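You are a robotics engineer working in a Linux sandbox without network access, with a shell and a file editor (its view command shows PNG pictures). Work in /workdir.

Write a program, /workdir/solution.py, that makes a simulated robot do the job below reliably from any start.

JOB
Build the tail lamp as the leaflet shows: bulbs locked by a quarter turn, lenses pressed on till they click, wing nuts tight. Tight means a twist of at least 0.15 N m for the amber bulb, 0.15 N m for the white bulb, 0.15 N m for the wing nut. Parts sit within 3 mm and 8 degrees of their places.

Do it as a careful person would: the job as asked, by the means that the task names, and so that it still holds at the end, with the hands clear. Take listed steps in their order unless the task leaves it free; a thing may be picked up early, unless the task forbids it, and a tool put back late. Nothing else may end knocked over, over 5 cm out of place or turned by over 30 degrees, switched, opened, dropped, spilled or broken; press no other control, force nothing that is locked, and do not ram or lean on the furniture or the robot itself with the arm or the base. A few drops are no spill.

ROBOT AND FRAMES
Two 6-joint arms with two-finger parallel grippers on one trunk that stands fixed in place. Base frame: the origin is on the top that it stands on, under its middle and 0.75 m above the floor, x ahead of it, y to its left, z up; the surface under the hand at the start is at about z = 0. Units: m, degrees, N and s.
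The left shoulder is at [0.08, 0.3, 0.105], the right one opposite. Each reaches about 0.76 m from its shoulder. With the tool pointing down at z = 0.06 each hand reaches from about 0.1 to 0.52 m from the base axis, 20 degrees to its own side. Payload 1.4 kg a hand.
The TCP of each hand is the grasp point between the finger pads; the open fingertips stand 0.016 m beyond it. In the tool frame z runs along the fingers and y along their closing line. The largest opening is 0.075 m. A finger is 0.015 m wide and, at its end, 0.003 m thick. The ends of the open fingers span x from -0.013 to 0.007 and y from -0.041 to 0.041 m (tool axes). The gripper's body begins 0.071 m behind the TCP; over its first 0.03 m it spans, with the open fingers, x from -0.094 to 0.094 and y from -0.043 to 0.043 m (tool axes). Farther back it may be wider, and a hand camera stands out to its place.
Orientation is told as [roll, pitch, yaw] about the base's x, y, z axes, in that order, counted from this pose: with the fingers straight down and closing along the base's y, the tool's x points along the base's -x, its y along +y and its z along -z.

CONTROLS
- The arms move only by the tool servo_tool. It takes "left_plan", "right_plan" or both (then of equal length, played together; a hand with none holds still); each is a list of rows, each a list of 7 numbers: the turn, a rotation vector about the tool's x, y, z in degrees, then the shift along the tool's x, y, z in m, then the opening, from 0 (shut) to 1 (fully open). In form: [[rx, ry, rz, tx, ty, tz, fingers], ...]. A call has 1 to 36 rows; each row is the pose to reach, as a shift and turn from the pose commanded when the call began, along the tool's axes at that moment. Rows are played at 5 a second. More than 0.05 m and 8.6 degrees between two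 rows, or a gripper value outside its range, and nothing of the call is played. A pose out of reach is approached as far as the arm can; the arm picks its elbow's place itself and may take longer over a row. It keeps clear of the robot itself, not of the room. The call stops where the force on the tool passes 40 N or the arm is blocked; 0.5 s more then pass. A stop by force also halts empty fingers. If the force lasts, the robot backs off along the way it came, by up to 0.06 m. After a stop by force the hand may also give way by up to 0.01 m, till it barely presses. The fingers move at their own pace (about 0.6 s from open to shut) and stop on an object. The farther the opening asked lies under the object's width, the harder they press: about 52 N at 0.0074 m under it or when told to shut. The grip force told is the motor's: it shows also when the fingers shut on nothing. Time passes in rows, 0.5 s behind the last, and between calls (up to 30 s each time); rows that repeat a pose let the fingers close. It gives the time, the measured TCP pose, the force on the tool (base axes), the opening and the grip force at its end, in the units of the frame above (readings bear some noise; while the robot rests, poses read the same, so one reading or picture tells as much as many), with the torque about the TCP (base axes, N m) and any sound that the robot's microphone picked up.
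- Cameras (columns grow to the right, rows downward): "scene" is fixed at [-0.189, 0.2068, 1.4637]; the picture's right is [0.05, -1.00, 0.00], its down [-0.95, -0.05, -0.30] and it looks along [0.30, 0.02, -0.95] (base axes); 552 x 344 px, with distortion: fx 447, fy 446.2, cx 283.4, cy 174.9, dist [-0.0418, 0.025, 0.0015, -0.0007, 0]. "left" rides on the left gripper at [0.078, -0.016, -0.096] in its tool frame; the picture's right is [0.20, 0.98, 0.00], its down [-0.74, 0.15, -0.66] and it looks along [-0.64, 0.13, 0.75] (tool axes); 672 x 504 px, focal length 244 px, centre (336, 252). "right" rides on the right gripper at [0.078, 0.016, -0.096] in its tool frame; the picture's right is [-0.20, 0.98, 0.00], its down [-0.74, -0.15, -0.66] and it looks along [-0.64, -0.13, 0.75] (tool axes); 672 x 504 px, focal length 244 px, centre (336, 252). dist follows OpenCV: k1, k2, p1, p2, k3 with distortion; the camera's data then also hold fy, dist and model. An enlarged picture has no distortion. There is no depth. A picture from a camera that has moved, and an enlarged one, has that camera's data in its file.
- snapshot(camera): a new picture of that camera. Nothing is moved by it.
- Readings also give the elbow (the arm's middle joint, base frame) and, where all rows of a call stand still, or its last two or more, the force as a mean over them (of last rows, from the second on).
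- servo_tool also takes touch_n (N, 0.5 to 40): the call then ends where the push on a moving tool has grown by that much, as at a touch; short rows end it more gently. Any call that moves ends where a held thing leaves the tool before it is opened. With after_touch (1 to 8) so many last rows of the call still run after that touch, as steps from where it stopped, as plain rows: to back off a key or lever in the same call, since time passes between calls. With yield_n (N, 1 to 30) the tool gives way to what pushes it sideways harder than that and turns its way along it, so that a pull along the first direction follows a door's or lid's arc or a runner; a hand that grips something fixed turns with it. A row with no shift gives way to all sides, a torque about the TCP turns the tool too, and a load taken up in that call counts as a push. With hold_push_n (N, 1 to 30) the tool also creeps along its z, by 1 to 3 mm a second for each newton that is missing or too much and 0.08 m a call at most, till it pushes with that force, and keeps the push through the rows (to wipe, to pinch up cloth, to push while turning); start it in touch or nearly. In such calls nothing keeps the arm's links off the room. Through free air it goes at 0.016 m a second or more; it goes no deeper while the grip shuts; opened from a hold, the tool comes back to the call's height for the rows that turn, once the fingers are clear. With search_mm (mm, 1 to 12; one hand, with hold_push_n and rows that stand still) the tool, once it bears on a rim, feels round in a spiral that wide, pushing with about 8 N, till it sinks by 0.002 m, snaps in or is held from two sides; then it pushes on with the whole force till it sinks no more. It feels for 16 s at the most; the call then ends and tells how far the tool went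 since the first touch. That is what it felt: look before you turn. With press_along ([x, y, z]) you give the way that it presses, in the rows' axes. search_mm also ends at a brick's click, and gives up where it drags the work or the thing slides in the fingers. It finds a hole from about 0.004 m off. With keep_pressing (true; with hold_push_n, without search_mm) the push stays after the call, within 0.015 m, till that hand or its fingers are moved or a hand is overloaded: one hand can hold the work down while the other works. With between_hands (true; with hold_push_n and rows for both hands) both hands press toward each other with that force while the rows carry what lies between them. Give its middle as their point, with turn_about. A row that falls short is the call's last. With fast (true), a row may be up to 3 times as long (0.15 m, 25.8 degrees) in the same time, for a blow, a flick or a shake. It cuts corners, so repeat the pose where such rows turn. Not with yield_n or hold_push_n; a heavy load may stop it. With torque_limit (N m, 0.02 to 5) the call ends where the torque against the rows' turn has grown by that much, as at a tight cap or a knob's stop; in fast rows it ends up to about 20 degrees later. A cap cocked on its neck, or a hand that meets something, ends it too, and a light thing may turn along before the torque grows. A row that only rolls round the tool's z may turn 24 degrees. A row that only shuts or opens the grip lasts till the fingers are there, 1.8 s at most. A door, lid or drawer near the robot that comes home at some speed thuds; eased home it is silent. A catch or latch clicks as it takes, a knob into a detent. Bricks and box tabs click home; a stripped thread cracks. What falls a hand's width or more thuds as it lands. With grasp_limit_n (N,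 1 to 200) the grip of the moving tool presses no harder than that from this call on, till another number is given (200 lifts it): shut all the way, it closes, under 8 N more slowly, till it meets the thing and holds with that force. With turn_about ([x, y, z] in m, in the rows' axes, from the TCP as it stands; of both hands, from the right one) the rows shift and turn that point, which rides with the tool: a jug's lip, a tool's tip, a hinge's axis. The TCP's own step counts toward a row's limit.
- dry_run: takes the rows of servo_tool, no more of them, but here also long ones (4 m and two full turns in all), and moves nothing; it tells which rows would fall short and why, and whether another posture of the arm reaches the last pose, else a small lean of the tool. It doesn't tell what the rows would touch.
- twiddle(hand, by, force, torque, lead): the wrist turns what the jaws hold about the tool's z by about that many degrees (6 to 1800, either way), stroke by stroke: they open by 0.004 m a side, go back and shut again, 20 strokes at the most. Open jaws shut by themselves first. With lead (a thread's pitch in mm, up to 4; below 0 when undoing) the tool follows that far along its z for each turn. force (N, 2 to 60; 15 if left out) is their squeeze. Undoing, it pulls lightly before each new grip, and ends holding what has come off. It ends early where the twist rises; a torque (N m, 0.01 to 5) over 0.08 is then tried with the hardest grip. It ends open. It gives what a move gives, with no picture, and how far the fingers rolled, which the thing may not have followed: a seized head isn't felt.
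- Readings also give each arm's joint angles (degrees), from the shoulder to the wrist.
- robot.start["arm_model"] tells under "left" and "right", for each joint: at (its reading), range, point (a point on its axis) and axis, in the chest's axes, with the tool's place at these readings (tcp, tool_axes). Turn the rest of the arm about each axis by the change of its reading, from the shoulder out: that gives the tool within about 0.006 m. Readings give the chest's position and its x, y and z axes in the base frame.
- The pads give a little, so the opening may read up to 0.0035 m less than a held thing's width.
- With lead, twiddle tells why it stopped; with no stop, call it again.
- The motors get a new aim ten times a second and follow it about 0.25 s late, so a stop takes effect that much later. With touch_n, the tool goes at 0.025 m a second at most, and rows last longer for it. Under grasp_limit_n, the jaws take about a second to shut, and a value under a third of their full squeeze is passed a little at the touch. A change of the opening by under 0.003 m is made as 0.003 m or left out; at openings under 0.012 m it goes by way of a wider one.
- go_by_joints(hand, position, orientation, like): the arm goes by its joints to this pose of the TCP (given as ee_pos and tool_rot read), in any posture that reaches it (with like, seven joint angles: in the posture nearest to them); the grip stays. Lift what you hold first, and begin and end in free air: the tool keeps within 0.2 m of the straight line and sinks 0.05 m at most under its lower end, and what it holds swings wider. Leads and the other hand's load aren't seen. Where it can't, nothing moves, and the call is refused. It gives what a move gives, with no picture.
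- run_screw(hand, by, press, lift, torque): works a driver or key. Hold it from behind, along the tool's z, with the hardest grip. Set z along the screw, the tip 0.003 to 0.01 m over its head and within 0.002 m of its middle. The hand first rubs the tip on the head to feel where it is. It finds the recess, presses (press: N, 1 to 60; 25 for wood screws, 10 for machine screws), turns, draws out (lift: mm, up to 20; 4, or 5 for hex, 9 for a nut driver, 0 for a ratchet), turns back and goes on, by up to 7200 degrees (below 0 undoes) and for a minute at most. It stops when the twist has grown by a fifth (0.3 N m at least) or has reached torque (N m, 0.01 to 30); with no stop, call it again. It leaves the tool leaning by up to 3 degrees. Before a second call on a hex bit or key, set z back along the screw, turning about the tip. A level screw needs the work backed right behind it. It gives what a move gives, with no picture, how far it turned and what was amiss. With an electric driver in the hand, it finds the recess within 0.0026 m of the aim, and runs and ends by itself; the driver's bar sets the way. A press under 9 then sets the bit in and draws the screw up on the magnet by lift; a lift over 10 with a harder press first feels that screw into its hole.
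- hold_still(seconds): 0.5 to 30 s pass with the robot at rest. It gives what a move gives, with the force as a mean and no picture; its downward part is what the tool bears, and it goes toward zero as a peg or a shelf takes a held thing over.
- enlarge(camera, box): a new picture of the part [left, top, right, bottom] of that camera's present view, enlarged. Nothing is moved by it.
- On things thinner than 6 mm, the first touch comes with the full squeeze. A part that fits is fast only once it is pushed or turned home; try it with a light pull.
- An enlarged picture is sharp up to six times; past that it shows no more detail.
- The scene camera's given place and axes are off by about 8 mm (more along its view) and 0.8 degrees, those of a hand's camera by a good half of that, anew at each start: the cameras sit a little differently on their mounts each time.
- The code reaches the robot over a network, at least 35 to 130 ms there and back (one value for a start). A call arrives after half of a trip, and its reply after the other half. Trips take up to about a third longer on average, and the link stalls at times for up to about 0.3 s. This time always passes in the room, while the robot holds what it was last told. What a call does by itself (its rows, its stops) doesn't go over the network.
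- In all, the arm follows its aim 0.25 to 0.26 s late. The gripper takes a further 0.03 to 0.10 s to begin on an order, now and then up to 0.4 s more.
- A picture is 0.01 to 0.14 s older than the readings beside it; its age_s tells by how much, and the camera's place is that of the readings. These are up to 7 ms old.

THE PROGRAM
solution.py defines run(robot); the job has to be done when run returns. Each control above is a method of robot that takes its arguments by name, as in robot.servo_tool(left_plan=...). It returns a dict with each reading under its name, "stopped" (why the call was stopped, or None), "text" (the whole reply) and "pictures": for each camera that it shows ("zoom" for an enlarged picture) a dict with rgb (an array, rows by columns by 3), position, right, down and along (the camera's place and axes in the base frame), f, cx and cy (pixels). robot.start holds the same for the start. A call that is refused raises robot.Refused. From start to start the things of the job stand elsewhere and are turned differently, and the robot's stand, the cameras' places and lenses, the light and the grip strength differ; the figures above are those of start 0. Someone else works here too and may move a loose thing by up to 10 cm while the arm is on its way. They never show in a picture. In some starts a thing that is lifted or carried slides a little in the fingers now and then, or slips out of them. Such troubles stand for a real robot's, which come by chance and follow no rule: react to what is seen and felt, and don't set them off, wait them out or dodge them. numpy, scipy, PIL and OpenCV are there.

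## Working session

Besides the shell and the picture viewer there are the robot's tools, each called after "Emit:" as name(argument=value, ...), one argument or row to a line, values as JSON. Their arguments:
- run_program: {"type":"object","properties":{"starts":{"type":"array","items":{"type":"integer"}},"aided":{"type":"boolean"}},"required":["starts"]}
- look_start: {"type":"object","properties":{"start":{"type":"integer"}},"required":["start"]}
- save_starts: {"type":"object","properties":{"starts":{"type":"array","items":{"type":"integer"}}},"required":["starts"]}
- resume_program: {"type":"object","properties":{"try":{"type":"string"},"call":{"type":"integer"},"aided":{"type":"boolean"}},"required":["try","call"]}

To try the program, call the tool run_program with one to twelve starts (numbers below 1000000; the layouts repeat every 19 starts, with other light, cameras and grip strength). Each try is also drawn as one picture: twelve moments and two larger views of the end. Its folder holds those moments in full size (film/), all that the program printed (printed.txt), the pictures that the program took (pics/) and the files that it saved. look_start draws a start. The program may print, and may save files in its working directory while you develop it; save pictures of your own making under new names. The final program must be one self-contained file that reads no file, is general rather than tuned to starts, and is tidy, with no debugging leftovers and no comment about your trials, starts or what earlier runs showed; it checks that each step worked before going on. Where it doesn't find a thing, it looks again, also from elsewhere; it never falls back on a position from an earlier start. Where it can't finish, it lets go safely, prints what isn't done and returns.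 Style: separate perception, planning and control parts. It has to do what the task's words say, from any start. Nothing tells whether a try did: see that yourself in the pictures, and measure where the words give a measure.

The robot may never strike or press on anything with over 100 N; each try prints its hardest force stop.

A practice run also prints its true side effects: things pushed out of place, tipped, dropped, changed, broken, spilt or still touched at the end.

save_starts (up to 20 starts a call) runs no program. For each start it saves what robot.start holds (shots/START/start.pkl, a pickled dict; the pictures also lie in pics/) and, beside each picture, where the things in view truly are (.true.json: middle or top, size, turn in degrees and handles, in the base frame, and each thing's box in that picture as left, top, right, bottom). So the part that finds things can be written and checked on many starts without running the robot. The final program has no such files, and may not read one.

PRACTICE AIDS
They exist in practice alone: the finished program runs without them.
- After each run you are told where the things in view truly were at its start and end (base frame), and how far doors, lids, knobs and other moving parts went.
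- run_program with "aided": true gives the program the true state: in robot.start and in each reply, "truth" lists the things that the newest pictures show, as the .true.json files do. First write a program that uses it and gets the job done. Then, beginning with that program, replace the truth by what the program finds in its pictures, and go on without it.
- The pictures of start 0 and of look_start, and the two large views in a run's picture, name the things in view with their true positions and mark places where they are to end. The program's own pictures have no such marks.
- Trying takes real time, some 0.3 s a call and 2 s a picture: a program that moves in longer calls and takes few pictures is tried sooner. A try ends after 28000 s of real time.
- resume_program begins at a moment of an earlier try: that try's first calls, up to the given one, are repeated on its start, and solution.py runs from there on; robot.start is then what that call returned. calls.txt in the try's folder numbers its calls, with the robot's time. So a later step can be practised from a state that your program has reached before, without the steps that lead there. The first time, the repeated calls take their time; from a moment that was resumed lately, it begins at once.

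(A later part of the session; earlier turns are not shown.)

```bash
cd /workdir && cat src/g_eyes.py src/m_arm.py
```

```text
# ======================================================================================
# Perception: measuring with the hand cameras
# ======================================================================================

class Eyes:
    """Takes pictures and measures the housing and the parts in them."""

    SIZE, FOCAL = np.array([672, 504]), 244.0
    GOOD = 0.45

    def __init__(self, robot, bench, calibration):
        self.robot, self.bench, self.calibration = robot, bench, calibration

    def view(self, arm, around=None, reach=0.06):
        """A picture; with a point to look at, an enlarged one of what lies within reach of it."""
        mount = self.calibration.mount(arm.side)
        camera = arm.tool @ mount
        local = None if around is None else apply(inv(camera), around)
        if local is None or local[2] < reach:
            picture = self.robot.snapshot(camera=arm.side)["pictures"][arm.side]
        else:
            half = np.clip(reach / local[2] * self.FOCAL * 4 / 3, 57, self.SIZE[0] / 2) * np.array([1, 0.75])
            centre = np.clip(local[:2] / local[2] * self.FOCAL + self.SIZE / 2, half, self.SIZE - half)
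            box = np.round(np.r_[centre - half, centre + half]).astype(int).tolist()
            picture = self.robot.enlarge(camera=arm.side, box=box)["pictures"]["zoom"]
        return View(picture, camera, [(inv(mount) @ T, solids) for T, solids in gripper_scene(arm.width)])

    def scene(self, arm, *without):
        if arm.load:
            arm.load.part.pose = arm.tool @ arm.load.pose
        return self.bench.scene(*without)

    def measure_fingertips(self, arm):
        """Finds the camera's mount from the outline of the open fingers."""
        view = self.view(arm, apply(arm.tool, EZ * 0.004), 0.045)
        view.gripper = []
        tool = arm.tool
        fingers = [Solid(apply(T, solid.points), "finger", solid.traced)
                   for T, solids in gripper_scene(arm.width) for solid in solids]
        fit = fit_outline([view], tool, fingers, self.scene(arm), freedom(0.3 * DEG, 4 * MM), view.pose[:3, 3])
        if fit.score > self.GOOD:
            turn = np.kron(np.eye(2), tool[:3, :3])
            self.calibration.add_fingertips(arm.side, inv(fit.pose) @ view.pose, turn.T @ fit.information @ turn)
        return fit

    def correct(self, arm, view, camera, information):
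        """Takes in a measured camera pose: the calibration learns from it and the rest is corrected."""
        view.pose = camera
        self.calibration.add_sighting(arm.side, arm.reading, arm.aim, camera, information)
        arm.correction = camera @ inv(self.calibration.camera(arm.side, arm.reading, arm.aim)[0])

    def anchor(self, arm, view, least=GOOD):
        """Measures the camera against the housing."""
        housing, steps = self.bench.housing, 1.3 * self.calibration.doubt(arm.side, arm.reading, arm.aim)
        fit = fit_outline([view], housing.pose, HOUSING, self.scene(arm, housing), steps, view.pose[:3, 3])
        if fit.score > least and fit.count * fit.score > 50:
            self.correct(arm, view, inv(fit.pose) @ view.pose, fit.information)
            return fit
        return None

    def fit_part(self, arm, view, part, T, steps, **options):
        return fit_outline([view], T, part.kind.looks(T), self.scene(arm, part), steps, apply(T, part.kind.middle),
                           **options)

    def measure(self, arm, part, shift, turn):
        """Measures a part at rest near where it is thought to be; its height and tilt tell about the camera.

        A nut on its side may have rolled onto a wing, which makes no difference to how it is gripped.
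        """
        view, middle = self.view(arm, part.middle, max(0.04, 1.1 * part.kind.reach + 3 * shift)), part.middle
        to_part = lever(middle - view.pose[:3, 3])
        doubt = 1.3 * norm(to_part @ self.calibration.doubt(arm.side, arm.reading, arm.aim))
        lying, own = tilt_of(part.pose) > 30 * DEG, np.eye(6)[:, 2:5]
        steps = freedom((*doubt[:2], turn * (lying or part.kind.folds > 0)), (shift, shift, doubt[5]))
        if lying and part.kind is NUT:
            own = np.c_[own, np.r_[part.pose[:3, 2], 0, 0, 0]]
            steps = np.c_[steps, 11 * DEG * own[:, 3]]
        fit = self.fit_part(arm, view, part, part.pose, steps)
        if fit.score > self.GOOD:
            seen, part.pose = (nudged(pose(middle), ways @ ways.T @ fit.step) @ pose(-middle) @ part.pose
                               for ways in (own, own[:, :3]))
            shared = fit.information @ own
            known = fit.information - shared @ np.linalg.solve(own.T @ shared + np.eye(own.shape[1]), shared.T)
            self.correct(arm, view, seen @ inv(fit.pose) @ view.pose, to_part.T @ known @ to_part / 2)
        return fit

    def measure_load(self, arm):
        """Measures how the part sits in the fingers: first near where it was gripped, then as if it had slid.

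        A nut that is held by its hub may have spun, which makes no difference to how it is set on.
        """
        load, tool, kind = arm.load, arm.tool, arm.load.part.kind
        middle, gripped = apply(tool @ load.pose, kind.middle), tool @ load.gripped
        view, askew = self.view(arm, middle, max(0.04, 1.2 * kind.reach)), (0.4 + (not kind.folds)) * DEG
        spins = kind is NUT and load.grasp.fitting

        def fit_within(turn, shift, slide):
            steps = np.c_[freedom((askew, turn, askew), (shift, 0.3 * MM, shift), tool[:3, :3]),
                          np.r_[0, 0, 0, EZ * slide], np.r_[gripped[:3, 2] * 10 * DEG * spins, 0, 0, 0]]
            fit = self.fit_part(arm, view, load.part, gripped, steps)
            fit.pose = fit.pose @ flat(0, 0, -yaw_of(inv(gripped) @ fit.pose) * spins)
            return fit

        near, far = fit_within(0.7 * DEG, 0.6 * MM, 0.1 * MM), fit_within(4 * DEG, 1.5 * MM, 3 * MM)
        across_view = norm(np.cross(far.step[3:], unit(middle - view.pose[:3, 3])))
        plain = near.score < self.GOOD or across_view > MM or tilt_of(inv(gripped) @ far.pose) > 2 * DEG
        if plain and far.score > max(near.score + 0.15, self.GOOD):
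            load.pose = load.gripped = inv(tool) @ far.pose
        elif near.score > self.GOOD:
            load.pose = inv(tool) @ near.pose

    def measure_heading(self, arm, part):
        """Measures how a part on its stud is turned; gives by how much that differs from what was thought."""
        view = self.view(arm, part.middle, 0.04)
        fit = self.fit_part(arm, view, part, part.pose, freedom((0, 0, 9 * DEG), (0.7 * MM, 0.7 * MM, MM)))
        turn = fit.step[2] * (fit.score > self.GOOD)
        part.pose = part.pose @ flat(0, 0, turn)
        return turn

    def inspect(self, arm, part, doubt):
        """The pose of a part in the housing that is within some doubt of where it is thought; None if it is not seen."""
        self.anchor(arm, self.view(arm, np.array((0, 0.6 * part.middle[1], FLOOR)), 0.13))
        view = self.view(arm, part.middle, max(0.04, 1.2 * part.kind.reach))
        turn, headings = doubt / max(part.kind.reach, 0.025), range(0, 180, 15) if part.kind is NUT else [0]
        steps = freedom((turn, turn, turn * bool(part.kind.folds)), doubt)
        fit = max((self.fit_part(arm, view, part, part.pose @ flat(0, 0, yaw * DEG), steps) for yaw in headings),
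                  key=lambda fit: (fit.score - 0.3) * fit.count ** 0.5)
        return fit.pose if fit.score > self.GOOD else None


# ======================================================================================
# Control: one soft arm
# ======================================================================================

class Interrupted(Trouble):
    """The robot ended a move early."""


class Arm:
    """Moves an arm in true joint angles.

    The robot is only told shifts, so the aim of the motors is kept here. A joint rests short of its aim by
    its friction; that slack is learnt and added to every move. A force is made by aiming beyond the contact.
    """

    STIFFNESS = np.array([80.0, 80.0, 80.0, 17.0, 17.0, 17.0])
    FRICTION = np.array([0.6, 1.3, 1.0, 0.8, 0.7, 0.8]) * DEG
    TAP_GAIN = np.array([0.42, 0.6, 0.6, 0.42, 0.42, 0.42])
    EASE = 0.25 * DEG

    def __init__(self, robot, side, calibration):
        self.robot, self.side, self.calibration = robot, side, calibration
        self.friction = {way: self.FRICTION.copy() for way in (-1, 1)}
        self.opening = FULL_OPENING
        self.correction = np.eye(4)
        self.load, self.snaps = None, 0
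        self.read(robot.start)
        self.aim, self.aim_known = self.reading.copy(), False

    # ---- state

    def read(self, reply):
        """Takes the readings; the tool's pose is finer than the joint angles and refines them."""
        angles = np.delete(reply[self.side + "_joint angles"], 2)
        q = (angles - JOINT_ZERO) * JOINT_SIGN[self.side] * DEG
        tool = pose(np.subtract(reply[self.side + "_ee_pos"], self.calibration.feet[self.side]),
                    Rotation.from_euler("xyz", reply[self.side + "_tool_rot"], degrees=True).as_matrix() @ TOOL_DOWN)
        scale = np.array([1, 1, 1, 10, 10, 10])
        J, error = jacobian(q) * scale[:, None], difference(tool, chain(q)[0]) * scale
        self.reading = q + np.linalg.solve(J.T @ J + np.eye(6), J.T @ error)
        self.width = reply[self.side + "_width"]
        self.force = np.array(reply[self.side + "_ft_force"])
        self.torque = np.array(reply[self.side + "_torque"])
        self.snaps += "snap" in reply.get("text", "").partition("heard")[2]

    @property
    def foot(self):
        return self.correction @ self.calibration.foot(self.side)

    @property
    def joints(self):
        return self.calibration.true_joints(self.side, self.reading, self.aim)

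    @property
    def tool(self):
        return self.foot @ chain(self.joints)[0]

    @property
    def slack(self):
        return self.aim - self.motor_angles(self.joints)

    def motor_angles(self, q):
        return q - self.calibration.joint_error(self.side, q)

    def joints_for(self, tools):
        return solve_chain(inv(self.foot) @ tools)

    def jacobian(self, point=None):
        return np.kron(np.eye(2), self.foot[:3, :3]) @ jacobian(self.joints, point)

    # ---- aims

    def take_aim(self):
        """Sets the motors' aim to a known one, where the arm stands."""
        if self.aim_known:
            return
        aim = np.clip(self.reading, JOINT_LOW + DEG, JOINT_HIGH - DEG)
        tool = chain(aim)[0]
        try:
            self.read(self.robot.go_by_joints(
                hand=self.side, position=(tool[:3, 3] + self.calibration.feet[self.side]).tolist(),
                orientation=Rotation.from_matrix(tool[:3, :3] @ TOOL_DOWN).as_euler("xyz", degrees=True).tolist()))
            self.aim, self.aim_known = aim, True
        except self.robot.Refused:
            pass

    def rows_through(self, aims, pace, turn):
        """The aims of the rows that lead through these aims, easing in and out."""
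        corners = np.vstack([self.aim, aims])
        fine = np.vstack([corners[:1]] + [np.linspace(a, b, 9)[1:] for a, b in zip(corners, corners[1:])])
        T = chain(fine)[0]
        turned = norm(rotvec(T[1:, :3, :3] @ T[:-1, :3, :3].transpose(0, 2, 1)))
        moved = np.maximum(norm(np.diff(T[:, :3, 3], axis=0)), 0.2 * np.abs(np.diff(fine, axis=0)).max(1))
        run = np.r_[0, np.cumsum(np.maximum(moved / pace, turned / turn) + 1e-9)]
        count = int(np.ceil(run[-1])) + (run[-1] > 2)
        steps = np.ones(count)
        steps[[0, -1]] = 0.5
        at = np.cumsum(steps) / steps.sum() * run[-1]
        return np.stack([np.interp(at, run, column) for column in fine.T], 1)

    def play(self, rows, **options):
        """Plays one row for each aim."""
        rows = np.clip(rows, JOINT_LOW + 0.3 * DEG, JOINT_HIGH - 0.3 * DEG)
        for first in range(0, len(rows), 20):
            part = rows[first:first + 20]
            steps = inv(chain(self.aim)[0]) @ chain(part)[0]
            plan = np.c_[rotvec(steps) / DEG, steps[:, :3, 3], np.full(len(part), self.opening / FULL_OPENING)]
            try:
                reply = self.robot.servo_tool(**{self.side + "_plan": plan.tolist()}, **options)
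            except self.robot.Refused as refusal:
                raise Trouble(str(refusal)) from refusal
            self.read(reply)
            self.aim = np.array(part[-1])
            if reply["stopped"] or "out of reach" in reply["text"]:
                self.aim, self.aim_known = self.reading.copy(), False
                raise Interrupted(reply["stopped"]) if reply["stopped"] else Trouble("the arm could not follow")

    def steer(self, aims, pace=0.03, turn=7 * DEG, rest=1, **options):
        rows = self.rows_through(np.atleast_2d(aims), pace, turn)
        self.play(np.vstack([rows] + [rows[-1]] * rest), **options)

    def grip(self, opening, force=200):
        self.opening = float(np.clip(opening, 0, FULL_OPENING))
        self.play([self.aim] * 3, grasp_limit_n=force)

    def relax(self):
        """Takes all push off the joints."""
        self.steer(self.motor_angles(self.joints), pace=0.012)

    # ---- moves

    def friction_toward(self, way):
        return np.where(way > 0, self.friction[1], -self.friction[-1])

    def learn_friction(self, way, moved):
        slack = self.slack
        for sign in (-1, 1):
            usable = (way == sign) & (moved * sign > 0.1 * DEG) & (slack * sign > 0.2 * DEG) & (slack * sign < 2.4 * DEG)
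            self.friction[sign][usable] += 0.6 * (slack * sign - self.friction[sign])[usable]

    def follow(self, path, pace=0.03, turn=7 * DEG, rest=1, learn=True, **options):
        """Moves through the joint angles of a path, leading each joint by its friction."""
        start = anchor = last = self.joints
        slack, way, aims = self.slack, np.zeros(6), []
        for q in path:
            going = np.abs(q - anchor) > 0.15 * DEG
            turning = going & (np.sign(q - anchor) != way)
            way, anchor = np.where(going, np.sign(q - anchor), way), np.where(going, q, anchor)
            if turning.any():
                start = np.where(turning, last, start)
                slack = np.where(turning, self.friction_toward(way), slack)
                aims.append(self.motor_angles(last) + np.where(turning, 0.8, 1) * slack)
            aims.append(self.motor_angles(q) + slack)
            last = q
        self.steer(aims, pace, turn, rest, **options)
        if learn:
            self.learn_friction(way, self.joints - start)

    def line_to(self, goal, step=0.006):
        """Joint angles along the straight way of the tool to a pose."""
        start = self.tool
        change = difference(goal, start)
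        count = int(max(norm(change[3:]) / step, norm(change[:3]) / (4 * DEG))) + 1
        path = self.joints_for(np.array([nudged(start, change * k / count) for k in range(1, count + 1)]))
        if np.isnan(path).any() or np.abs(np.diff(np.vstack([self.joints, path]), axis=0)).max() > 25 * DEG:
            raise Trouble("the way is out of reach")
        return path

    def glide(self, goal, pace=0.012, **options):
        self.follow(self.line_to(goal), pace, **options)

    def tap(self, change, extra=0.0):
        """Turns joints by less than they would slip by themselves, with one short pulse; it leaves them at ease."""
        way = np.sign(change)
        ease = np.clip(np.where(way != 0, way, self.aim - self.reading), -self.EASE, self.EASE)
        pulse = (1.35 * self.friction_toward(way) + way * extra + change / self.TAP_GAIN - ease) * (way != 0)
        step = jacobian(self.reading) @ pulse
        pulse /= max(1, norm(step[:3]) / (7 * DEG), norm(step[3:]) / 0.04)
        self.play(self.reading + ease + np.outer((0, 1, 0), pulse))

    def settle(self, goal, point=(0, 0, 0), tolerance=0.4 * MM, height=1.2 * MM, heading=1.0 * DEG, tries=10):
        """Brings a point that rides with the tool to where it lies when the tool is at the goal.

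        The heavy joints make coarser steps, so the wrist makes up for what they leave over.
        """
        scale = np.array([1 / (2 * DEG), 1 / (2 * DEG), 1 / heading, 1 / tolerance, 1 / tolerance, 1 / height])
        extra = np.zeros((6, 2))
        for attempt in range(tries + 1):
            error = difference(goal @ pose(point), self.tool @ pose(point)) * scale
            there = max(norm(error[3:5]), np.abs(error).max()) < 1
            if attempt == tries or (there and np.abs(self.aim - self.reading).max() < 2 * self.EASE):
                return there
            J, change = self.jacobian(point) * scale[:, None], np.zeros(6)
            for joints in () if there else ([3, 4, 5], [1, 3, 4, 5], [1, 2, 3, 4, 5], [0, 1, 2, 3, 4, 5]):
                change[joints] = np.linalg.lstsq(J[:, joints], error, rcond=None)[0]
                if np.abs(error - J @ change).max() < 0.7:
                    break
            if np.abs(change).max() > 25 * DEG:
                raise Trouble("the arm is far from where it should be")
            if np.abs(change).max() > 1.3 * DEG:
                self.follow([self.joints + change], 0.006)
                continue
            change[np.abs(change * norm(J.T)) < 0.3] = 0
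            before, slot = self.joints, (np.arange(6), (change > 0).astype(int))
            self.tap(change, extra[slot])
            short = np.abs(change) - np.sign(change) * (self.joints - before)
            extra[slot] = np.clip(extra[slot] + 0.7 * short / self.TAP_GAIN, -0.8 * DEG, 1.5 * DEG)
```

```bash
cd /workdir && cat src/i_scout.py src/h_charts.py
```

```text
# ======================================================================================
# Perception: what stands on the table
# ======================================================================================

# The plainest things are looked for first, since what is found no longer misleads the search for the rest.
STOCK = [GUARD, HOLDER, SEAL_REST, SEAL, LEAFLET, AMBER_LENS, RED_LENS, WHITE_LENS, REFLECTOR, REFLECTOR, REFLECTOR,
         AMBER_BULB, WHITE_BULB, WHITE_BULB, NUT, NUT]


@dataclass(eq=False)
class Shot:
    """A wide picture, and the two arms as they stood."""
    arm: object
    other: object
    view: View


class Scout:
    """Finds the housing, the other things and the unknown clutter in wide pictures, and finds things again."""

    FINE, COARSE = 0.003, 0.006
    GONE, FOUND, SURE = 0.35, 0.55, 0.75

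    def __init__(self, bench, calibration, eyes):
        self.bench, self.calibration, self.eyes = bench, calibration, eyes
        self.table = {}

    def shoot(self, arm, other):
        return Shot(copy.copy(arm), copy.copy(other), self.eyes.view(arm))

    def aim(self, shots):
        for shot in shots:
            shot.view.pose = self.calibration.camera(shot.arm.side, shot.arm.reading, shot.arm.aim)[0]

    def sight(self, shot):
        blocks = self.calibration.fixed_blocks() + arm_blocks(shot.other) + arm_blocks(shot.arm)[:1]
        return Sight(shot.view, self.table[shot.arm.side], [(np.eye(4), [piece.solid() for piece in blocks])])

    def surroundings(self):
        return apply(self.calibration.base, [(-0.1, -0.85, 0), (0.85, -0.85, 0), (0.85, 0.85, 0), (-0.1, 0.85, 0)])[:, :2]

    def top_near(self, point, reach):
        corners = cv2.intersectConvexConvex(np.float32(self.bench.top), np.float32(square(point, reach)))[1]
        return square(point, reach) if corners is None or len(corners) < 3 else corners[:, 0].astype(float)

    def on_table(self, thing):
        return cv2.pointPolygonTest(np.float32(self.bench.top), thing.middle[:2].tolist(), False) >= 0

    def find_housing(self, shots):
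        """Sets the world's frame on the housing, with its cable toward -y; tells whether it was found."""
        self.calibration.start_from(np.eye(4))
        self.aim(shots)
        self.table = {side: table_shade([shot.view for shot in shots if shot.arm.side == side]) for side in SIDES}
        sights, guesses = [self.sight(shot) for shot in shots], []
        top = Chart(sights, [], self.surroundings(), self.COARSE).table_top()
        for _ in range(3):
            guesses.append(Chart(sights, [(T, HOUSING) for T in guesses], top, self.COARSE).find(LAMP)[1])
        for guess in guesses:
            if self.calibrate(shots, inv(guess)):
                chart = Chart(sights, [], square((0, 0), 0.005), self.FINE, 0.2)
                as_it_is, turned = (chart.match(CABLE, np.eye(4), [yaw])[0] for yaw in (0, np.pi))
                return as_it_is >= turned or self.calibrate(shots, flat(0, 0, np.pi) @ self.calibration.base)
        return False

    def calibrate(self, shots, base):
        """Measures the housing in each shot, the clearest first; tells whether enough of them showed it."""
        self.calibration.start_from(base)
        left = list(shots)
        for least in (self.SURE, self.SURE, self.FOUND):
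            self.aim(left)
            shown = [(len(Outline(shot.view, np.eye(4), HOUSING, [], 5).points), shot) for shot in left]
            for count, shot in sorted(shown, key=lambda entry: -entry[0]):
                self.aim([shot])
                if count > 60 and self.eyes.anchor(copy.copy(shot.arm), shot.view, least):
                    left.remove(shot)
        self.aim(shots)
        return len(shots) - len(left) >= 4

    def confirm(self, sights, thing):
        """Fits a thing in the sights that show it best and moves it there; gives how well it fits."""
        kind, middle, solids, scene = thing.kind, thing.middle, thing.kind.looks(thing.pose), self.bench.scene(thing)
        merits = np.array([sight.merit(thing.pose, solids, scene) for sight in sights])
        shift = 3.5 * MM + kind.reach / 60
        steps = freedom((0, 0, min(0.008 / kind.reach, kind.period(thing.pose))), (shift, shift, 0))
        fits = [fit_outline([sights[index].view], thing.pose, solids, scene, steps, middle)
                for index in np.argsort(-merits)[:4] if merits[index] > 0]
        good = [fit for fit in fits if fit.score > self.FOUND]
        if good:
            step = np.average([fit.step for fit in good], 0, [(fit.count * fit.score) ** 2 for fit in good])
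            thing.pose = nudged(pose(middle), step) @ pose(-middle) @ thing.pose
        scores = sorted(fit.score * min(1, fit.count / 12) for fit in fits)[-2:]
        return np.mean(scores) if scores else 0.0

    def look_for(self, kind, sights, corners):
        """Adds the best further thing of a kind that the sights show between the corners, if there is one."""
        cell, tried = self.COARSE if kind is LEAFLET else self.FINE, []
        while len(tried) < 4 and not (tried and tried[-1][0] > self.SURE):
            scene = self.bench.scene() + [(thing.pose, kind.looks(thing.pose)) for _, thing in tried]
            match, T = Chart(sights, scene, corners, cell, min(kind.reach, 0.1)).find(kind)
            if match < 0.1:
                break
            thing = Thing(kind, T)
            tried.append((self.confirm(sights, thing) * self.on_table(thing), thing))
        score, thing = max(tried, key=lambda entry: entry[0], default=(0, None))
        if score < (self.SURE if kind is LEAFLET else self.FOUND):
            return None
        self.bench.things.append(thing)
        return thing

    def find_again(self, part, shots):
        """Replaces a part by one that the shots show near its place; tells whether they do."""
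        self.bench.things.remove(part)
        found = self.look_for(part.kind, [self.sight(shot) for shot in shots], self.top_near(part.middle, 0.22))
        if not found:
            self.bench.things.append(part)
        return bool(found)

    def review(self, shot, point):
        """Measures the things round a point anew, and gives the parts that seem to be gone."""
        self.eyes.anchor(shot.arm, shot.view, self.SURE)
        sight, gone = self.sight(shot), []
        for thing in self.bench.things[1:]:
            near = not thing.fitted and thing.kind is not LEAFLET and norm(thing.middle - point) < 0.22
            if near and sight.merit(thing.pose, thing.kind.looks(thing.pose), self.bench.scene(thing)) > 10:
                if self.confirm([sight], thing) < self.GONE and thing.kind.grasps:
                    gone.append(thing)
        return gone

    def missing(self):
        left = list(STOCK)
        for thing in self.bench.things:
            if thing.kind in left:
                left.remove(thing.kind)
        return left

    def take_stock(self, shots):
        """Finds anew all that stands round the housing, and keeps the rest of what is not bare table as clutter."""
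        sights, known = [self.sight(shot) for shot in shots], self.bench.things
        self.bench.things = [thing for thing in known if thing is self.bench.housing or thing.fitted]
        self.bench.top = Chart(sights, self.bench.scene(), self.surroundings(), self.COARSE).table_top()
        for kind in [LEAFLET] + STOCK:
            if kind in self.missing():
                self.look_for(kind, sights, self.bench.top if kind.grasps else self.top_near((0, 0), 0.36))
        self.bench.clutter = self.patches(Chart(sights, self.bench.scene(), self.bench.top, self.FINE, 0.05)) + self.walls()

    def patches(self, chart):
        places = np.dstack([chart.low + chart.cell * np.indices(chart.shape).transpose(1, 2, 0), np.zeros(chart.shape)])
        known = [piece.placed(thing.pose) for thing in self.bench.things for piece in thing.kind.blocks]
        cells = np.min([piece.distance(places) for piece in known + self.calibration.fixed_blocks()], 0) > 0.02
        found = [Patch(chart.within == 0, chart.low, chart.cell, 0.05)]
        for seen_at, height in ((0.006, 0.025), (0.03, 0.06), (0.06, 0.1), (0.1, 0.27)):
            cells &= (chart.layer(seen_at)[1:].sum(0) > 0.7) & (chart.within > 0)
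            cells = cv2.morphologyEx(cells.astype(np.uint8), cv2.MORPH_OPEN, np.ones((3, 3), np.uint8)) > 0
            if cells.any():
                found.append(Patch(cells, chart.low, chart.cell, height))
        return found

    def walls(self):
        """Beyond the long far edges of the table there may be a wall."""
        found = []
        for a, b in zip(self.bench.top, np.roll(self.bench.top, -1, 0)):
            edge = flat(*(a + b) / 2, np.arctan2(a[0] - b[0], b[1] - a[1]))
            if norm(b - a) > 0.3 and edge[:3, 0] @ self.calibration.base[:3, 0] > 0.5:
                found.append(block(0.2, 1.5, 0, 1.0, 0.21).placed(edge))
        return found


# ======================================================================================
# Perception: finding things by their colours in wide pictures
# ======================================================================================

# Each tint's shade against the table's: the mean and the spread of the three measures, and how unusual it is.
TINTS = {
    "table": ((0, 0, -0.03), (0.07, 0.04, 0.12), 0.0), "dark": ((0.41, 0.12, -0.3), (0.12, 0.06, 0.1), 0.5),
    "grey": ((0.32, 0.1, -0.04), (0.09, 0.05, 0.07), 0.5), "white": ((0.29, 0.12, 0.1), (0.08, 0.06, 0.04), 0.5),
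    "wood": ((0.69, -0.15, -0.08), (0.1, 0.08, 0.1), 0.5), "amber": ((1.3, -0.7, -0.1), (0.3, 0.3, 0.12), 1.5),
    "yellow": ((0.52, -0.75, 0.05), (0.12, 0.2, 0.08), 1.5), "red": ((2.4, 0, -0.38), (0.55, 0.1, 0.12), 1.5),
    "other": ((0, 0, 0), (9, 9, 9), 7.0),
}
# How much each tint speaks for a material.
SUPPORT = {
    "table": {"table": 1}, "dark": {"dark": 1}, "brass": {"dark": 1, "wood": 1, "yellow": 1}, "wood": {"wood": 1},
    "yellow": {"yellow": 1}, "amber": {"amber": 1, "yellow": 0.5, "wood": 0.2}, "red": {"red": 1},
    "white": {"white": 1, "grey": 0.5}, "rubber": {"grey": 1, "white": 0.7},
    "steel": {"grey": 1, "white": 1, "dark": 0.6}, "frosted": {"grey": 1, "white": 1},
    "paper": {"white": 1, "grey": 1, "wood": 0.6, "dark": 0.6, "amber": 0.6, "yellow": 0.6, "red": 0.6},
}
SUPPORT = np.array([[SUPPORT.get(material, {}).get(tint, 0) for tint in TINTS] for material in COLOURS], np.float32)


def table_shade(views):
    """The shade of the table in one camera's pictures: the commonest greenish one below it."""
    shades = np.vstack([shade(view.rgb[::8, ::8])[steepness(view)[::8, ::8] > 0.6] for view in views])
    green = shades[(shades[:, 0] < -0.02) & (shades[:, 1] < -0.08) & (shades[:, 2] > 1.65)]
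    return np.median(green if len(green) > 100 else shades, 0)


def steepness(view):
    """For each pixel, the sine of the angle by which it looks down."""
    x, y = ((np.arange(size, dtype=np.float32) - centre) / view.focal for size, centre in zip(view.size, view.centre))
    right, down, along = view.pose[2, :3].astype(np.float32)
    return -(right * x + down * y[:, None] + along) / np.sqrt(1 + x ** 2 + y[:, None] ** 2)


class Sight:
    """A wide picture as tints, with the weight of each pixel and the height below which known things hide it."""

    def __init__(self, view, table, robot):
        self.view = view
        offset = shade(cv2.GaussianBlur(np.float32(view.rgb), (3, 3), 0.6)) - table
        misfit = [(((offset - np.float32(mean)) / np.float32(spread)) ** 2).sum(-1) / 2 + unusual
                  for mean, spread, unusual in TINTS.values()]
        self.tints = np.argmin(misfit, 0).astype(np.uint8)
        self.weight = np.float32(steepness(view) - 0.35).clip(0) * ~view.cover(robot + view.near_things(), 6)
        self.unexplained = self.hidden = None

    def merit(self, T, solids, scene):
        """How much of a body's outline the picture shows well."""
        columns, rows = np.round(Outline(self.view, T, solids, scene, 4).pixels).astype(int).T
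        return self.weight[rows, columns].sum()

    def explain(self, scene):
        """Lets what known things account for pass as bare table."""
        self.unexplained, self.hidden = self.tints.copy(), np.full(self.tints.shape, -1, np.float32)
        solids = [(apply(T, solid.points)[:, 2].max(), T, solid) for T, some in scene for solid in some if solid.radius]
        accounted = np.zeros(self.tints.shape, np.uint8)
        for top, T, solid in sorted(solids, key=lambda entry: entry[0]):
            self.view.paint(self.hidden, T, solid, top, 3)
            self.view.paint(accounted, T, solid, solid.material, 3)
        self.unexplained[SUPPORT[accounted, self.tints] > 0.4] = 0

    def lay_on(self, origin, cell, shape):
        """Tints and weights on a level grid."""
        view = self.view
        lens = np.array([(view.focal, 0, view.centre[0]), (0, view.focal, view.centre[1]), (0, 0, 1)])
        mapping = lens @ view.pose[:3, :3].T @ np.c_[EY * cell, EX * cell, origin - view.pose[:3, 3]]
        tints, weight, hidden = (cv2.warpPerspective(image, mapping, shape[::-1],
                                                     flags=cv2.INTER_NEAREST | cv2.WARP_INVERSE_MAP)
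                                 for image in (self.unexplained, self.weight, self.hidden))
        return tints, weight * (hidden < origin[2] + 0.002)


def pattern(T, solids, cell, count=200):
    """Points on the lower part of a body as seen from above, and round it: x, y, z, material and weight."""
    points = np.vstack([apply(T, solid.points) for solid in solids])
    margin = 4 * cell
    xs, ys = (np.arange(low - margin, high + margin, cell / 2) for low, high in zip(points.min(0), points.max(0)[:2]))
    grid = np.stack(np.meshgrid(xs, ys, indexing="ij"), -1)
    eye = EZ * 20
    rays = (np.c_[grid.reshape(-1, 2), np.zeros(grid[..., 0].size)] - eye) @ T[:3, :3]
    solids = [solid for solid in solids if solid.radius]
    depths = np.array([solid.depth_along(apply(inv(T), eye), rays) for solid in solids]).reshape(-1, *grid.shape[:2])
    materials = np.array([solid.material for solid in solids])[depths.argmin(0)]
    heights = eye[2] * (1 - depths.min(0))
    inside = np.isfinite(heights)
    away, nearest = distance_transform_edt(~inside, cell / 2, return_indices=True)
    table = np.dstack([grid, heights[tuple(nearest)], materials[tuple(nearest)]])
    low = table[..., 2] < 0.07
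    rows, random = [], np.random.default_rng(0)
    for where, sign in ((inside, 1), ((away > 1.2 * cell) & (away < margin), -1)):
        chosen = random.permutation(table[where & low])[:count]
        rows.append(np.c_[chosen, np.full(len(chosen), sign / len(chosen))])
    return np.vstack(rows)


class Chart:
    """What some sights show of a stretch of the table: at each height, the share of each tint in each cell."""

    def __init__(self, sights, scene, corners, cell, margin=0.0):
        self.sights, self.cell, self.layers = sights, cell, {}
        self.low = np.min(corners, 0) - margin
        self.shape = tuple(np.ceil((np.max(corners, 0) + margin - self.low) / cell).astype(int) + 1)
        self.within = np.zeros(self.shape, np.uint8)
        cv2.fillConvexPoly(self.within, np.round((corners - self.low)[:, ::-1] / cell).astype(np.int32), 1)
        for sight in sights:
            sight.explain(scene)

    def layer(self, height):
        if height not in self.layers:
            votes = np.zeros((len(TINTS), self.shape[0] * self.shape[1]), np.float32)
            for sight in self.sights:
                tints, weight = sight.lay_on(np.r_[self.low, height], self.cell, self.shape)
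                votes[tints.ravel(), np.arange(tints.size)] += weight.ravel()
            self.layers[height] = (votes / (votes.sum(0) + 0.02)).reshape(-1, *self.shape)
        return self.layers[height]

    def table_top(self):
        """The corners of the table, as far as it was seen."""
        bare = cv2.erode((self.layer(0.0)[0] > 0.6).astype(np.uint8) * self.within, np.ones((5, 5), np.uint8))
        cells = np.argwhere(bare)
        if len(cells) < 100:
            raise Trouble("the table was not seen")
        return self.low + self.cell * cells[ConvexHull(cells, qhull_options="QJ").vertices]

    def support(self, height, material, inside):
        """How much speaks for a material in each cell; round a thing, how much speaks against its ending there."""
        tints = SUPPORT[material] if inside else (SUPPORT[material] + 1 - SUPPORT[MATERIAL["table"]]) / 2
        return np.tensordot(tints, self.layer(height), 1)

    def match(self, solids, rest, yaws):
        """How well a body matches at best, in the given rest and turned by one of the yaws, and its pose there."""
        points = pattern(rest, solids, self.cell)
        pad, level = int(norm(points[:, :2]).max() / self.cell) + 2, 2 * self.cell
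        keys = [(round(z / level) * level, int(material), weight > 0) for z, material, weight in points[:, 2:]]
        support = {key: np.pad(self.support(*key), pad) for key in set(keys)}
        best = (-1.0, rest)
        for yaw in yaws:
            total = self.within.astype(np.float32) * 2 - 2
            cells = np.round(apply(flat(0, 0, yaw), points[:, :3])[:, :2] / self.cell).astype(int) + pad
            for (i, j), key, weight in zip(cells, keys, points[:, 4]):
                cv2.scaleAdd(support[key][i:i + self.shape[0], j:j + self.shape[1]], weight, total, total)
            if total.max() > best[0]:
                at = self.low + self.cell * np.array(np.unravel_index(total.argmax(), self.shape))
                best = (float(total.max()), flat(*at, yaw) @ rest)
        return best

    def find(self, kind):
        """The best match of a kind in any of its rests."""
        matches = []
        for rest in kind.rests:
            period = kind.period(rest)
            yaws = np.linspace(0, period, int(period * (kind.reach + 0.01) / (2 * self.cell)) + 1, endpoint=False)
            matches.append(self.match(kind.front or kind.looks(rest), rest, yaws))
        return max(matches, key=lambda match: match[0])
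```

```bash
cd /workdir && cat exp/h.py exp/n1.py t55.py ck.py t35.py; cat ed1.py; cat lg.sh
```

```text
import pickle,time,io,base64,zlib,traceback,re
np.set_printoptions(precision=2,suppress=True,linewidth=200)
K6=np.array([57.3]*3+[1e3]*3)
OUT=open('out.txt','w')
ALLK={k.name:k for k in STOCK+[LAMP]}
class Tap:
    n=0;clock=0;last=None;use={};truth=[]
    def __init__(s,robot): s.r=robot;s.start=robot.start;s.Refused=robot.Refused
    def __getattr__(s,name):
        f=getattr(s.r,name)
        def call(**kw):
            Tap.n+=1;t=time.time()
            try: r=f(**kw)
            except s.Refused as e: P('   << REFUSED',name,str(e)[:300]);raise
            u=Tap.use.setdefault(name,[0,0,0]);u[0]+=1;u[1]+=time.time()-t;u[2]+=min(30,r.get('clock',Tap.clock)-Tap.clock);Tap.clock=r.get('clock',Tap.clock);Tap.last=r
            if 'truth' in r and name in('snapshot','enlarge'): Tap.truth=r['truth']
            extra=[l for l in r.get('text','').split('\n') if name not in('snapshot','enlarge') and l.strip() and ('out of reach' in l or not re.match(r'\s*(left|right|chest|clock|truth)',l))]
            if extra or r.get('stopped'): P('   <<',name,' | '.join(extra)[:300])
            return r
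        return call
def P(*a): print(f'{Tap.n:4d} {Tap.clock:6.1f}',*a,file=OUT,flush=True)
def D6(T,G=np.eye(4)): return difference(T,G)*K6
def _globals():
    g={}
    for k in ALLK.values():
        g['k'+k.name]=k
        for i,gr in enumerate(k.grasps): g[f'g{k.name}{i}']=gr
    for c in(Calibration,Arm,Bench,Thing,Load,Block,Solid,Grasp,Patch): g['c'+c.__name__]=c
    return g
def dump(job,name):
    ids={id(v):k for k,v in _globals().items()};ids[id(job.eyes.robot)]='robot'
    class Pk(pickle.Pickler):
        def persistent_id(s,o): return ids.get(id(o))
    b=io.BytesIO();Pk(b).dump(dict(n=Tap.n,cal=job.calibration.__dict__,bench={k:([(type(c).__name__,{a:(np.float16(x) if a=='aside' else x) for a,x in c.__dict__.items()}) for c in v] if k=='clutter' else v) for k,v in job.bench.__dict__.items()},arms={h:{k:v for k,v in a.__dict__.items() if k!='calibration'} for h,a in job.arms.items()},working=job.hands.working,todo=len(job.to_do),table=job.scout.table))
    open(f'ck_{Tap.n:04d}_{name}.bin','wb').write(zlib.compress(b.getvalue()));import resource;P('CHECKPOINT',name,'rss',resource.getrusage(0).ru_maxrss//1024)
def restore(job,blob):
    g=_globals();g['robot']=job.eyes.robot
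    class Up(pickle.Unpickler):
        def persistent_load(s,k): return g[k]
    d=Up(io.BytesIO(zlib.decompress(base64.b64decode(blob)))).load();cl=[]
    for n,v in d['bench']['clutter']:
        c=g['c'+n].__new__(g['c'+n]);c.__dict__.update({a:(np.float64(x) if a=='aside' else x) for a,x in v.items()});cl.append(c)
    d['bench']['clutter']=cl
    Tap.n=d['n'];job.calibration.__dict__.update(d['cal']);job.bench.__dict__.update(d['bench']);job.hands.working=d['working'];job.to_do=SEATS[len(SEATS)-d['todo']:];job.scout.table=d['table']
    for h,a in job.arms.items(): a.__dict__.update(d['arms'][h])
REC=[]
def skey(so):
    if so is PALM: return 'PALM'
    for k,f in FINGERS.items():
        if so is f: return f'FINGERS[{k}]'
    for n,k in ALLK.items():
        if so is k.solids: return f'ALLK[{n!r}].solids'
        if so is k.standing_solids: return f'ALLK[{n!r}].standing_solids'
    return '[]'
_fit=fit_outline;DRAW=[False]
def fit_outline(views,T,solids,scene,steps,pivot=None,reaches=None,**kw):
    f=_fit(views,T,solids,scene,steps,pivot,reaches,**kw)
    if DRAW[0]:
        name=next((k.name.replace(' ','_') for k in ALLK.values() if solids is k.solids or solids is k.standing_solids),'other')
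        v=views[0];P('     fit',name,f.count,round(f.score,2),f.step*K6)
        REC.append(dict(n=Tap.n,name=name,cam=v.pose.copy(),f=v.focal,c=v.centre,grip=[(a,skey(b)) for a,b in v.gripper],T=T,solids=skey(solids),scene=[(a,skey(b)) for a,b in scene],steps=steps,pivot=pivot,out=f.pose,score=f.score))
        cv2.imwrite(f'r{Tap.n:04d}.jpg',v.rgb.astype(np.uint8)[...,::-1],[1,94])
    return f
def state(arm,tag=''):
    P('  ST',tag,arm.side[0],'tcp',np.round(arm.tool[:3,3]*1e3,1),'w',round(arm.width*1e3,1),'slack',np.round(arm.slack/DEG,1),'F',arm.force,'T',arm.torque,*(['load',np.round(D6(arm.tool@arm.load.pose),1)] if arm.load else []))
def brief(x):
    if isinstance(x,Arm): return x.side
    if isinstance(x,(Thing,Seat)): return x.kind.name+(str(np.round(x.middle*1e3).astype(int)) if isinstance(x,Thing) else f' y{x.y}')
    if isinstance(x,Kind): return x.name
    if isinstance(x,Hop): return f'HOP {brief(x.part)} {x.arm.side} g{[g is x.grasp for g in x.part.kind.grasps].index(True)} final={x.final} cost {x.cost:.1f} to {np.round(D6(x.target))} q {np.round(x.arm.joints_for(x.start)/DEG)}'
    if isinstance(x,Shove): return f'SHOVE {brief(x.part)} {x.arm.side} {np.round(x.way*1e3)} q {np.round(x.arm.joints_for(x.start)/DEG)}'
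    if isinstance(x,(bool,np.bool_,str,int)) or x is None: return str(x)
    if isinstance(x,(float,np.floating)): return f'{x:.4g}'
    if isinstance(x,np.ndarray) and x.shape==(6,): return str(x*K6)
    if isinstance(x,np.ndarray) and x.shape==(4,4): return str(np.round(D6(x),1))
    if isinstance(x,(tuple,list)) and len(x)<5: return '('+' '.join(map(brief,x))+')'
    return '.'
def trace(cls,*names,st=False,pre=False):
    for name in names:
        def wrap_(f,name=name):
            def g(*a,**k):
                if pre: P('>>',name,*map(brief,a[1:]))
                try: r=f(*a,**k)
                except Trouble as e: P('  !!',name,e);raise
                if not pre or r is not None: P('  ',name,*(map(brief,a[1:]) if not pre and name!='next_move' else ()),'->',brief(r))
                if st: state(a[0] if isinstance(a[0],Arm) else a[1] if isinstance(a[1],Arm) else a[1].arm,name)
                return r
            return g
        setattr(cls,name,wrap_(getattr(cls,name)))
trace(Job,'fill','examine','search','search_everywhere','perform','fasten','reconsider','recover',pre=True);trace(Planner,'next_move');trace(Scout,'review','look_for','find_housing');trace(Eyes,'inspect','measure_heading')
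trace(Hands,'close_on','come_down','put_down','sink','push','back_off','shove',st=True);trace(Arm,'settle');trace(Fitter,'line_up','goes_in','resists',st=True);trace(Fitter,'stroke','snaps_home','press_seal','press_lens')
_fill=Job.fill
def fill(job,seat):
    DRAW[0]=True;dump(job,f'seat{len(SEATS)-len(job.to_do)}');_fill(job,seat)
Job.fill=fill
_ts=Scout.take_stock
def take_stock(s,shots):
    d=DRAW[0];DRAW[0]=False;_ts(s,shots);DRAW[0]=d
Scout.take_stock=take_stock
_Job=Job;_run=run
def experiment(job):
    if not CK: job.survey()
    job.assemble();print('BUILT')
def run(robot):
    job=Job(Tap(robot));t0=time.time();c0=time.process_time()
    try:
        if CK: restore(job,CK)
        experiment(job)
    except Trouble as e: P('STOPPED',e);print('STOPPED',e,len(job.to_do))
    except Exception: P(traceback.format_exc());print(traceback.format_exc()[-120:])
    try: job.withdraw()
    except Exception: P(traceback.format_exc())
    import resource;P('END rss',resource.getrusage(0).ru_maxrss//1024,'real',round(time.time()-t0),'cpu',round(time.process_time()-c0),{k:np.round(v).tolist() for k,v in Tap.use.items()});pickle.dump(REC,open('rec.pkl','wb'))
def experiment(job):
    job.survey();job.to_do=SEATS[10:];job.assemble();print('BUILT')
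_st=Planner.stroke
def stroke(s,part,w):
    a,t=_st(s,part,w);P('   plan',a.side,(len(t)-1)*7.5,'tilt',np.round(np.arccos(-t[[0,len(t)//2,-1],2,2])/DEG),'yaw',round(yaw_of(part.pose)/DEG),'z',round(part.pose[2,3]*1e3,1));return a,t
Planner.stroke=stroke
_rl=Arm.relax
def relax(a): state(a,'pre-relax');_rl(a)
Arm.relax=relax
import glob,re,sys,numpy as np
for d in sum([sorted(glob.glob(f'runs/{r}_start*')) for r in sys.argv[1:]],[]):
    L=open(d+'/out.txt').read().split('\n');g=''
    for i,l in enumerate(L):
        if '>> perform HOP wing nut' in l and 'final=True' in l: g=re.search(r'(left|right) g\d+',l)[0]
        if 'line_up' in l and 'wing nut' in l and '->' in l:
            f=lambda s,k:np.array(re.search(k+r' \[([^\]]*)\]',s)[1].split(),float)
            a=f(L[i+1],'load');st=re.search(r'\[([^\]]*)\]',l)[1].split();y=126*np.sign(float(st[4]))
            set_=[x for x in L[i-3:i] if 'settle' in x];R=np.array(re.search(r'\[([^\]]*)\]',set_[-1])[1].split(),float)[:3]
            from scipy.spatial.transform import Rotation as Ro
            M=Ro.from_rotvec(R,degrees=True).as_matrix();cx=M[:2,0]/np.linalg.norm(M[:2,0]);cy=np.array([-cx[1],cx[0]])
            fits=[x for x in L[i-6:i] if 'fit wing' in x][-2:]
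            j=i+2;zs=[]
            while 'goes_in' not in L[j] and '!!' not in L[j]:
                if ' ST ' in L[j]: zs.append(f(L[j],'load')[5])
                j+=1
            if '!!' in L[j]: print(d[5:],'lost');continue
            b=f(L[j+1],'load');e0=a[3:5]-(0,y);e1=b[3:5]-(0,y)
            nxt=next((x for x in L[j:j+60] if 'fit wing_nut' in x and 'True' in L[j]),'')
            print(d[5:8],d[14:],l.split()[0],g,'cam out %4.0f'%np.degrees(np.arccos(cx[1]*np.sign(y))),'from %4.1f %4.1f'%(e0@cx,e0@cy),'to %4.1f %4.1f'%(e1@cx,e1@cy),'z',zs,'IN ' if 'True' in L[j] else '-- ',' '.join(x.split()[5] for x in fits),'|',' '.join(nxt.split()[5:6]))
"""load a checkpoint offline: cal,bench,arms,planner=load_ck(run,start,seat)"""
from of import *
import zlib,io,glob
ALLK={k.name:k for k in STOCK+[LAMP]}
def load_ck(run,s,seat):
    g={}
    for k in ALLK.values():
        g['k'+k.name]=k
        for i,gr in enumerate(k.grasps): g[f'g{k.name}{i}']=gr
    for c in(Calibration,Arm,Bench,Thing,Load,Block,Solid,Grasp,Patch): g['c'+c.__name__]=c
    g['robot']=None
    class Up(pickle.Unpickler):
        def persistent_load(s,k): return g[k]
    f=glob.glob(f'/workdir/runs/{run}_start{s}/ck_*_seat{seat}.bin')[0]
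    d=Up(io.BytesIO(zlib.decompress(open(f,'rb').read()))).load();cl=[]
    for n,v in d['bench']['clutter']:
        c=g['c'+n].__new__(g['c'+n]);c.__dict__.update({a:(np.float64(x) if a=='aside' else x) for a,x in v.items()});cl.append(c)
    d['bench']['clutter']=cl
    cal=Calibration(FEET);cal.__dict__.update(d['cal']);bench=Bench();bench.__dict__.update(d['bench']);arms={}
    for h in SIDES:
        a=Arm.__new__(Arm);a.__dict__.update(d['arms'][h]);a.calibration=cal;arms[h]=a
    return cal,bench,arms,Planner(bench,cal,arms)
def things(cal,bench):
    for t in bench.things: print(f'{t.kind.name:12s}',np.round(t.middle*1e3),'base',np.round(apply(inv(cal.base),t.middle)*1e3),'yaw',round(yaw_of(t.pose)/DEG),'F'*t.fitted)
if __name__=='__main__':
    ims=[]
    for a in sys.argv[2:]:
        s,seat=a.split(':');cal,bench,arms,pl=load_ck(sys.argv[1],s,seat);things(cal,bench);ims.append(plot(cal,bench,.002))
    grid(ims,2)
from of import *
import os
def simulate(cal,bench,arms):
    pl=Planner(bench,cal,arms);out=[];bad=[]
    for seat in SEATS:
        o='';done=[]
        for k in range(8):
            m=pl.next_move(seat,done,[]);e='no way '+seat.kind.name
            if m is None:
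                part=bench.loose(seat.kind)[0];bad.append((str(e),np.round(part.middle*1e3).tolist(),round(yaw_of(part.pose)/DEG)));o+='XXX';break
            done.append(m);part=m.part;o+=('' if part.kind is seat.kind else '['+part.kind.name+']')+m.arm.side[0]
            lw=Space(m.arm,pl.blocks(),m.grasp.opening if isinstance(m,Hop) else 0).leeway(m.arm.joints_for(np.array([m.start,shifted(m.start,EZ*.035)]+([m.target@m.grasp.tool] if isinstance(m,Hop) else [])))).min()*1e3
            if isinstance(m,Shove): o+=f'SHOVE({lw:.0f}) ';part.pose=shifted(part.pose,m.way*.8);continue
            o+=f"{[x is m.grasp for x in part.kind.grasps].index(True)}"+(f'({lw:.0f})' if lw<25 else '')+('_' if part.kind is NUT and tilt_of(m.target)>1 else '')+' '
            if m.final: break
            part.pose=part.kind.settled(m.target)
        else: bad.append(('loop',seat.kind.name));part=bench.loose(seat.kind)[0]
        part.pose=flat(0,seat.y,0,seat.home);part.fitted=True
        if part.kind.turning_grasps and not os.environ.get('NS'):
            try: a,w=pl.stroke(part,(180 if part.kind is NUT else 120)*DEG);o+=f'<{a.side[0]}{len(w)*7.5-7.5:.0f}>'
            except Trouble as e: o+='<XXX>';bad.append((str(e),))
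        out.append(o.strip())
    return out,bad
if __name__=='__main__':
  for s in map(int,sys.argv[1:]) if sys.argv[1:] else ALL:
    t=time.time();out,bad=simulate(*load_layout(s))
    print(s%19,round(time.time()-t),'|'.join(out));[print('      ',b) for b in bad];sys.stdout.flush()
def sub(f,a,b,n=1):
    p='src/'+f+'.py';s=open(p).read();assert s.count(a)==n,(f,a,s.count(a));open(p,'w').write(s.replace(a,b))
#!/bin/bash
# lg.sh RUN START from to [grep -v pattern]
awk -v a=$3 -v b=$4 '$1>=a && $1<=b' runs/$1_start$2/out.txt | grep -v -E "${5:-ZZZZ}" | sed -E 's/ +/ /g; s/\[ /[/g; s/ \]/]/g; s/^ //' | cut -c1-${W:-190}
```

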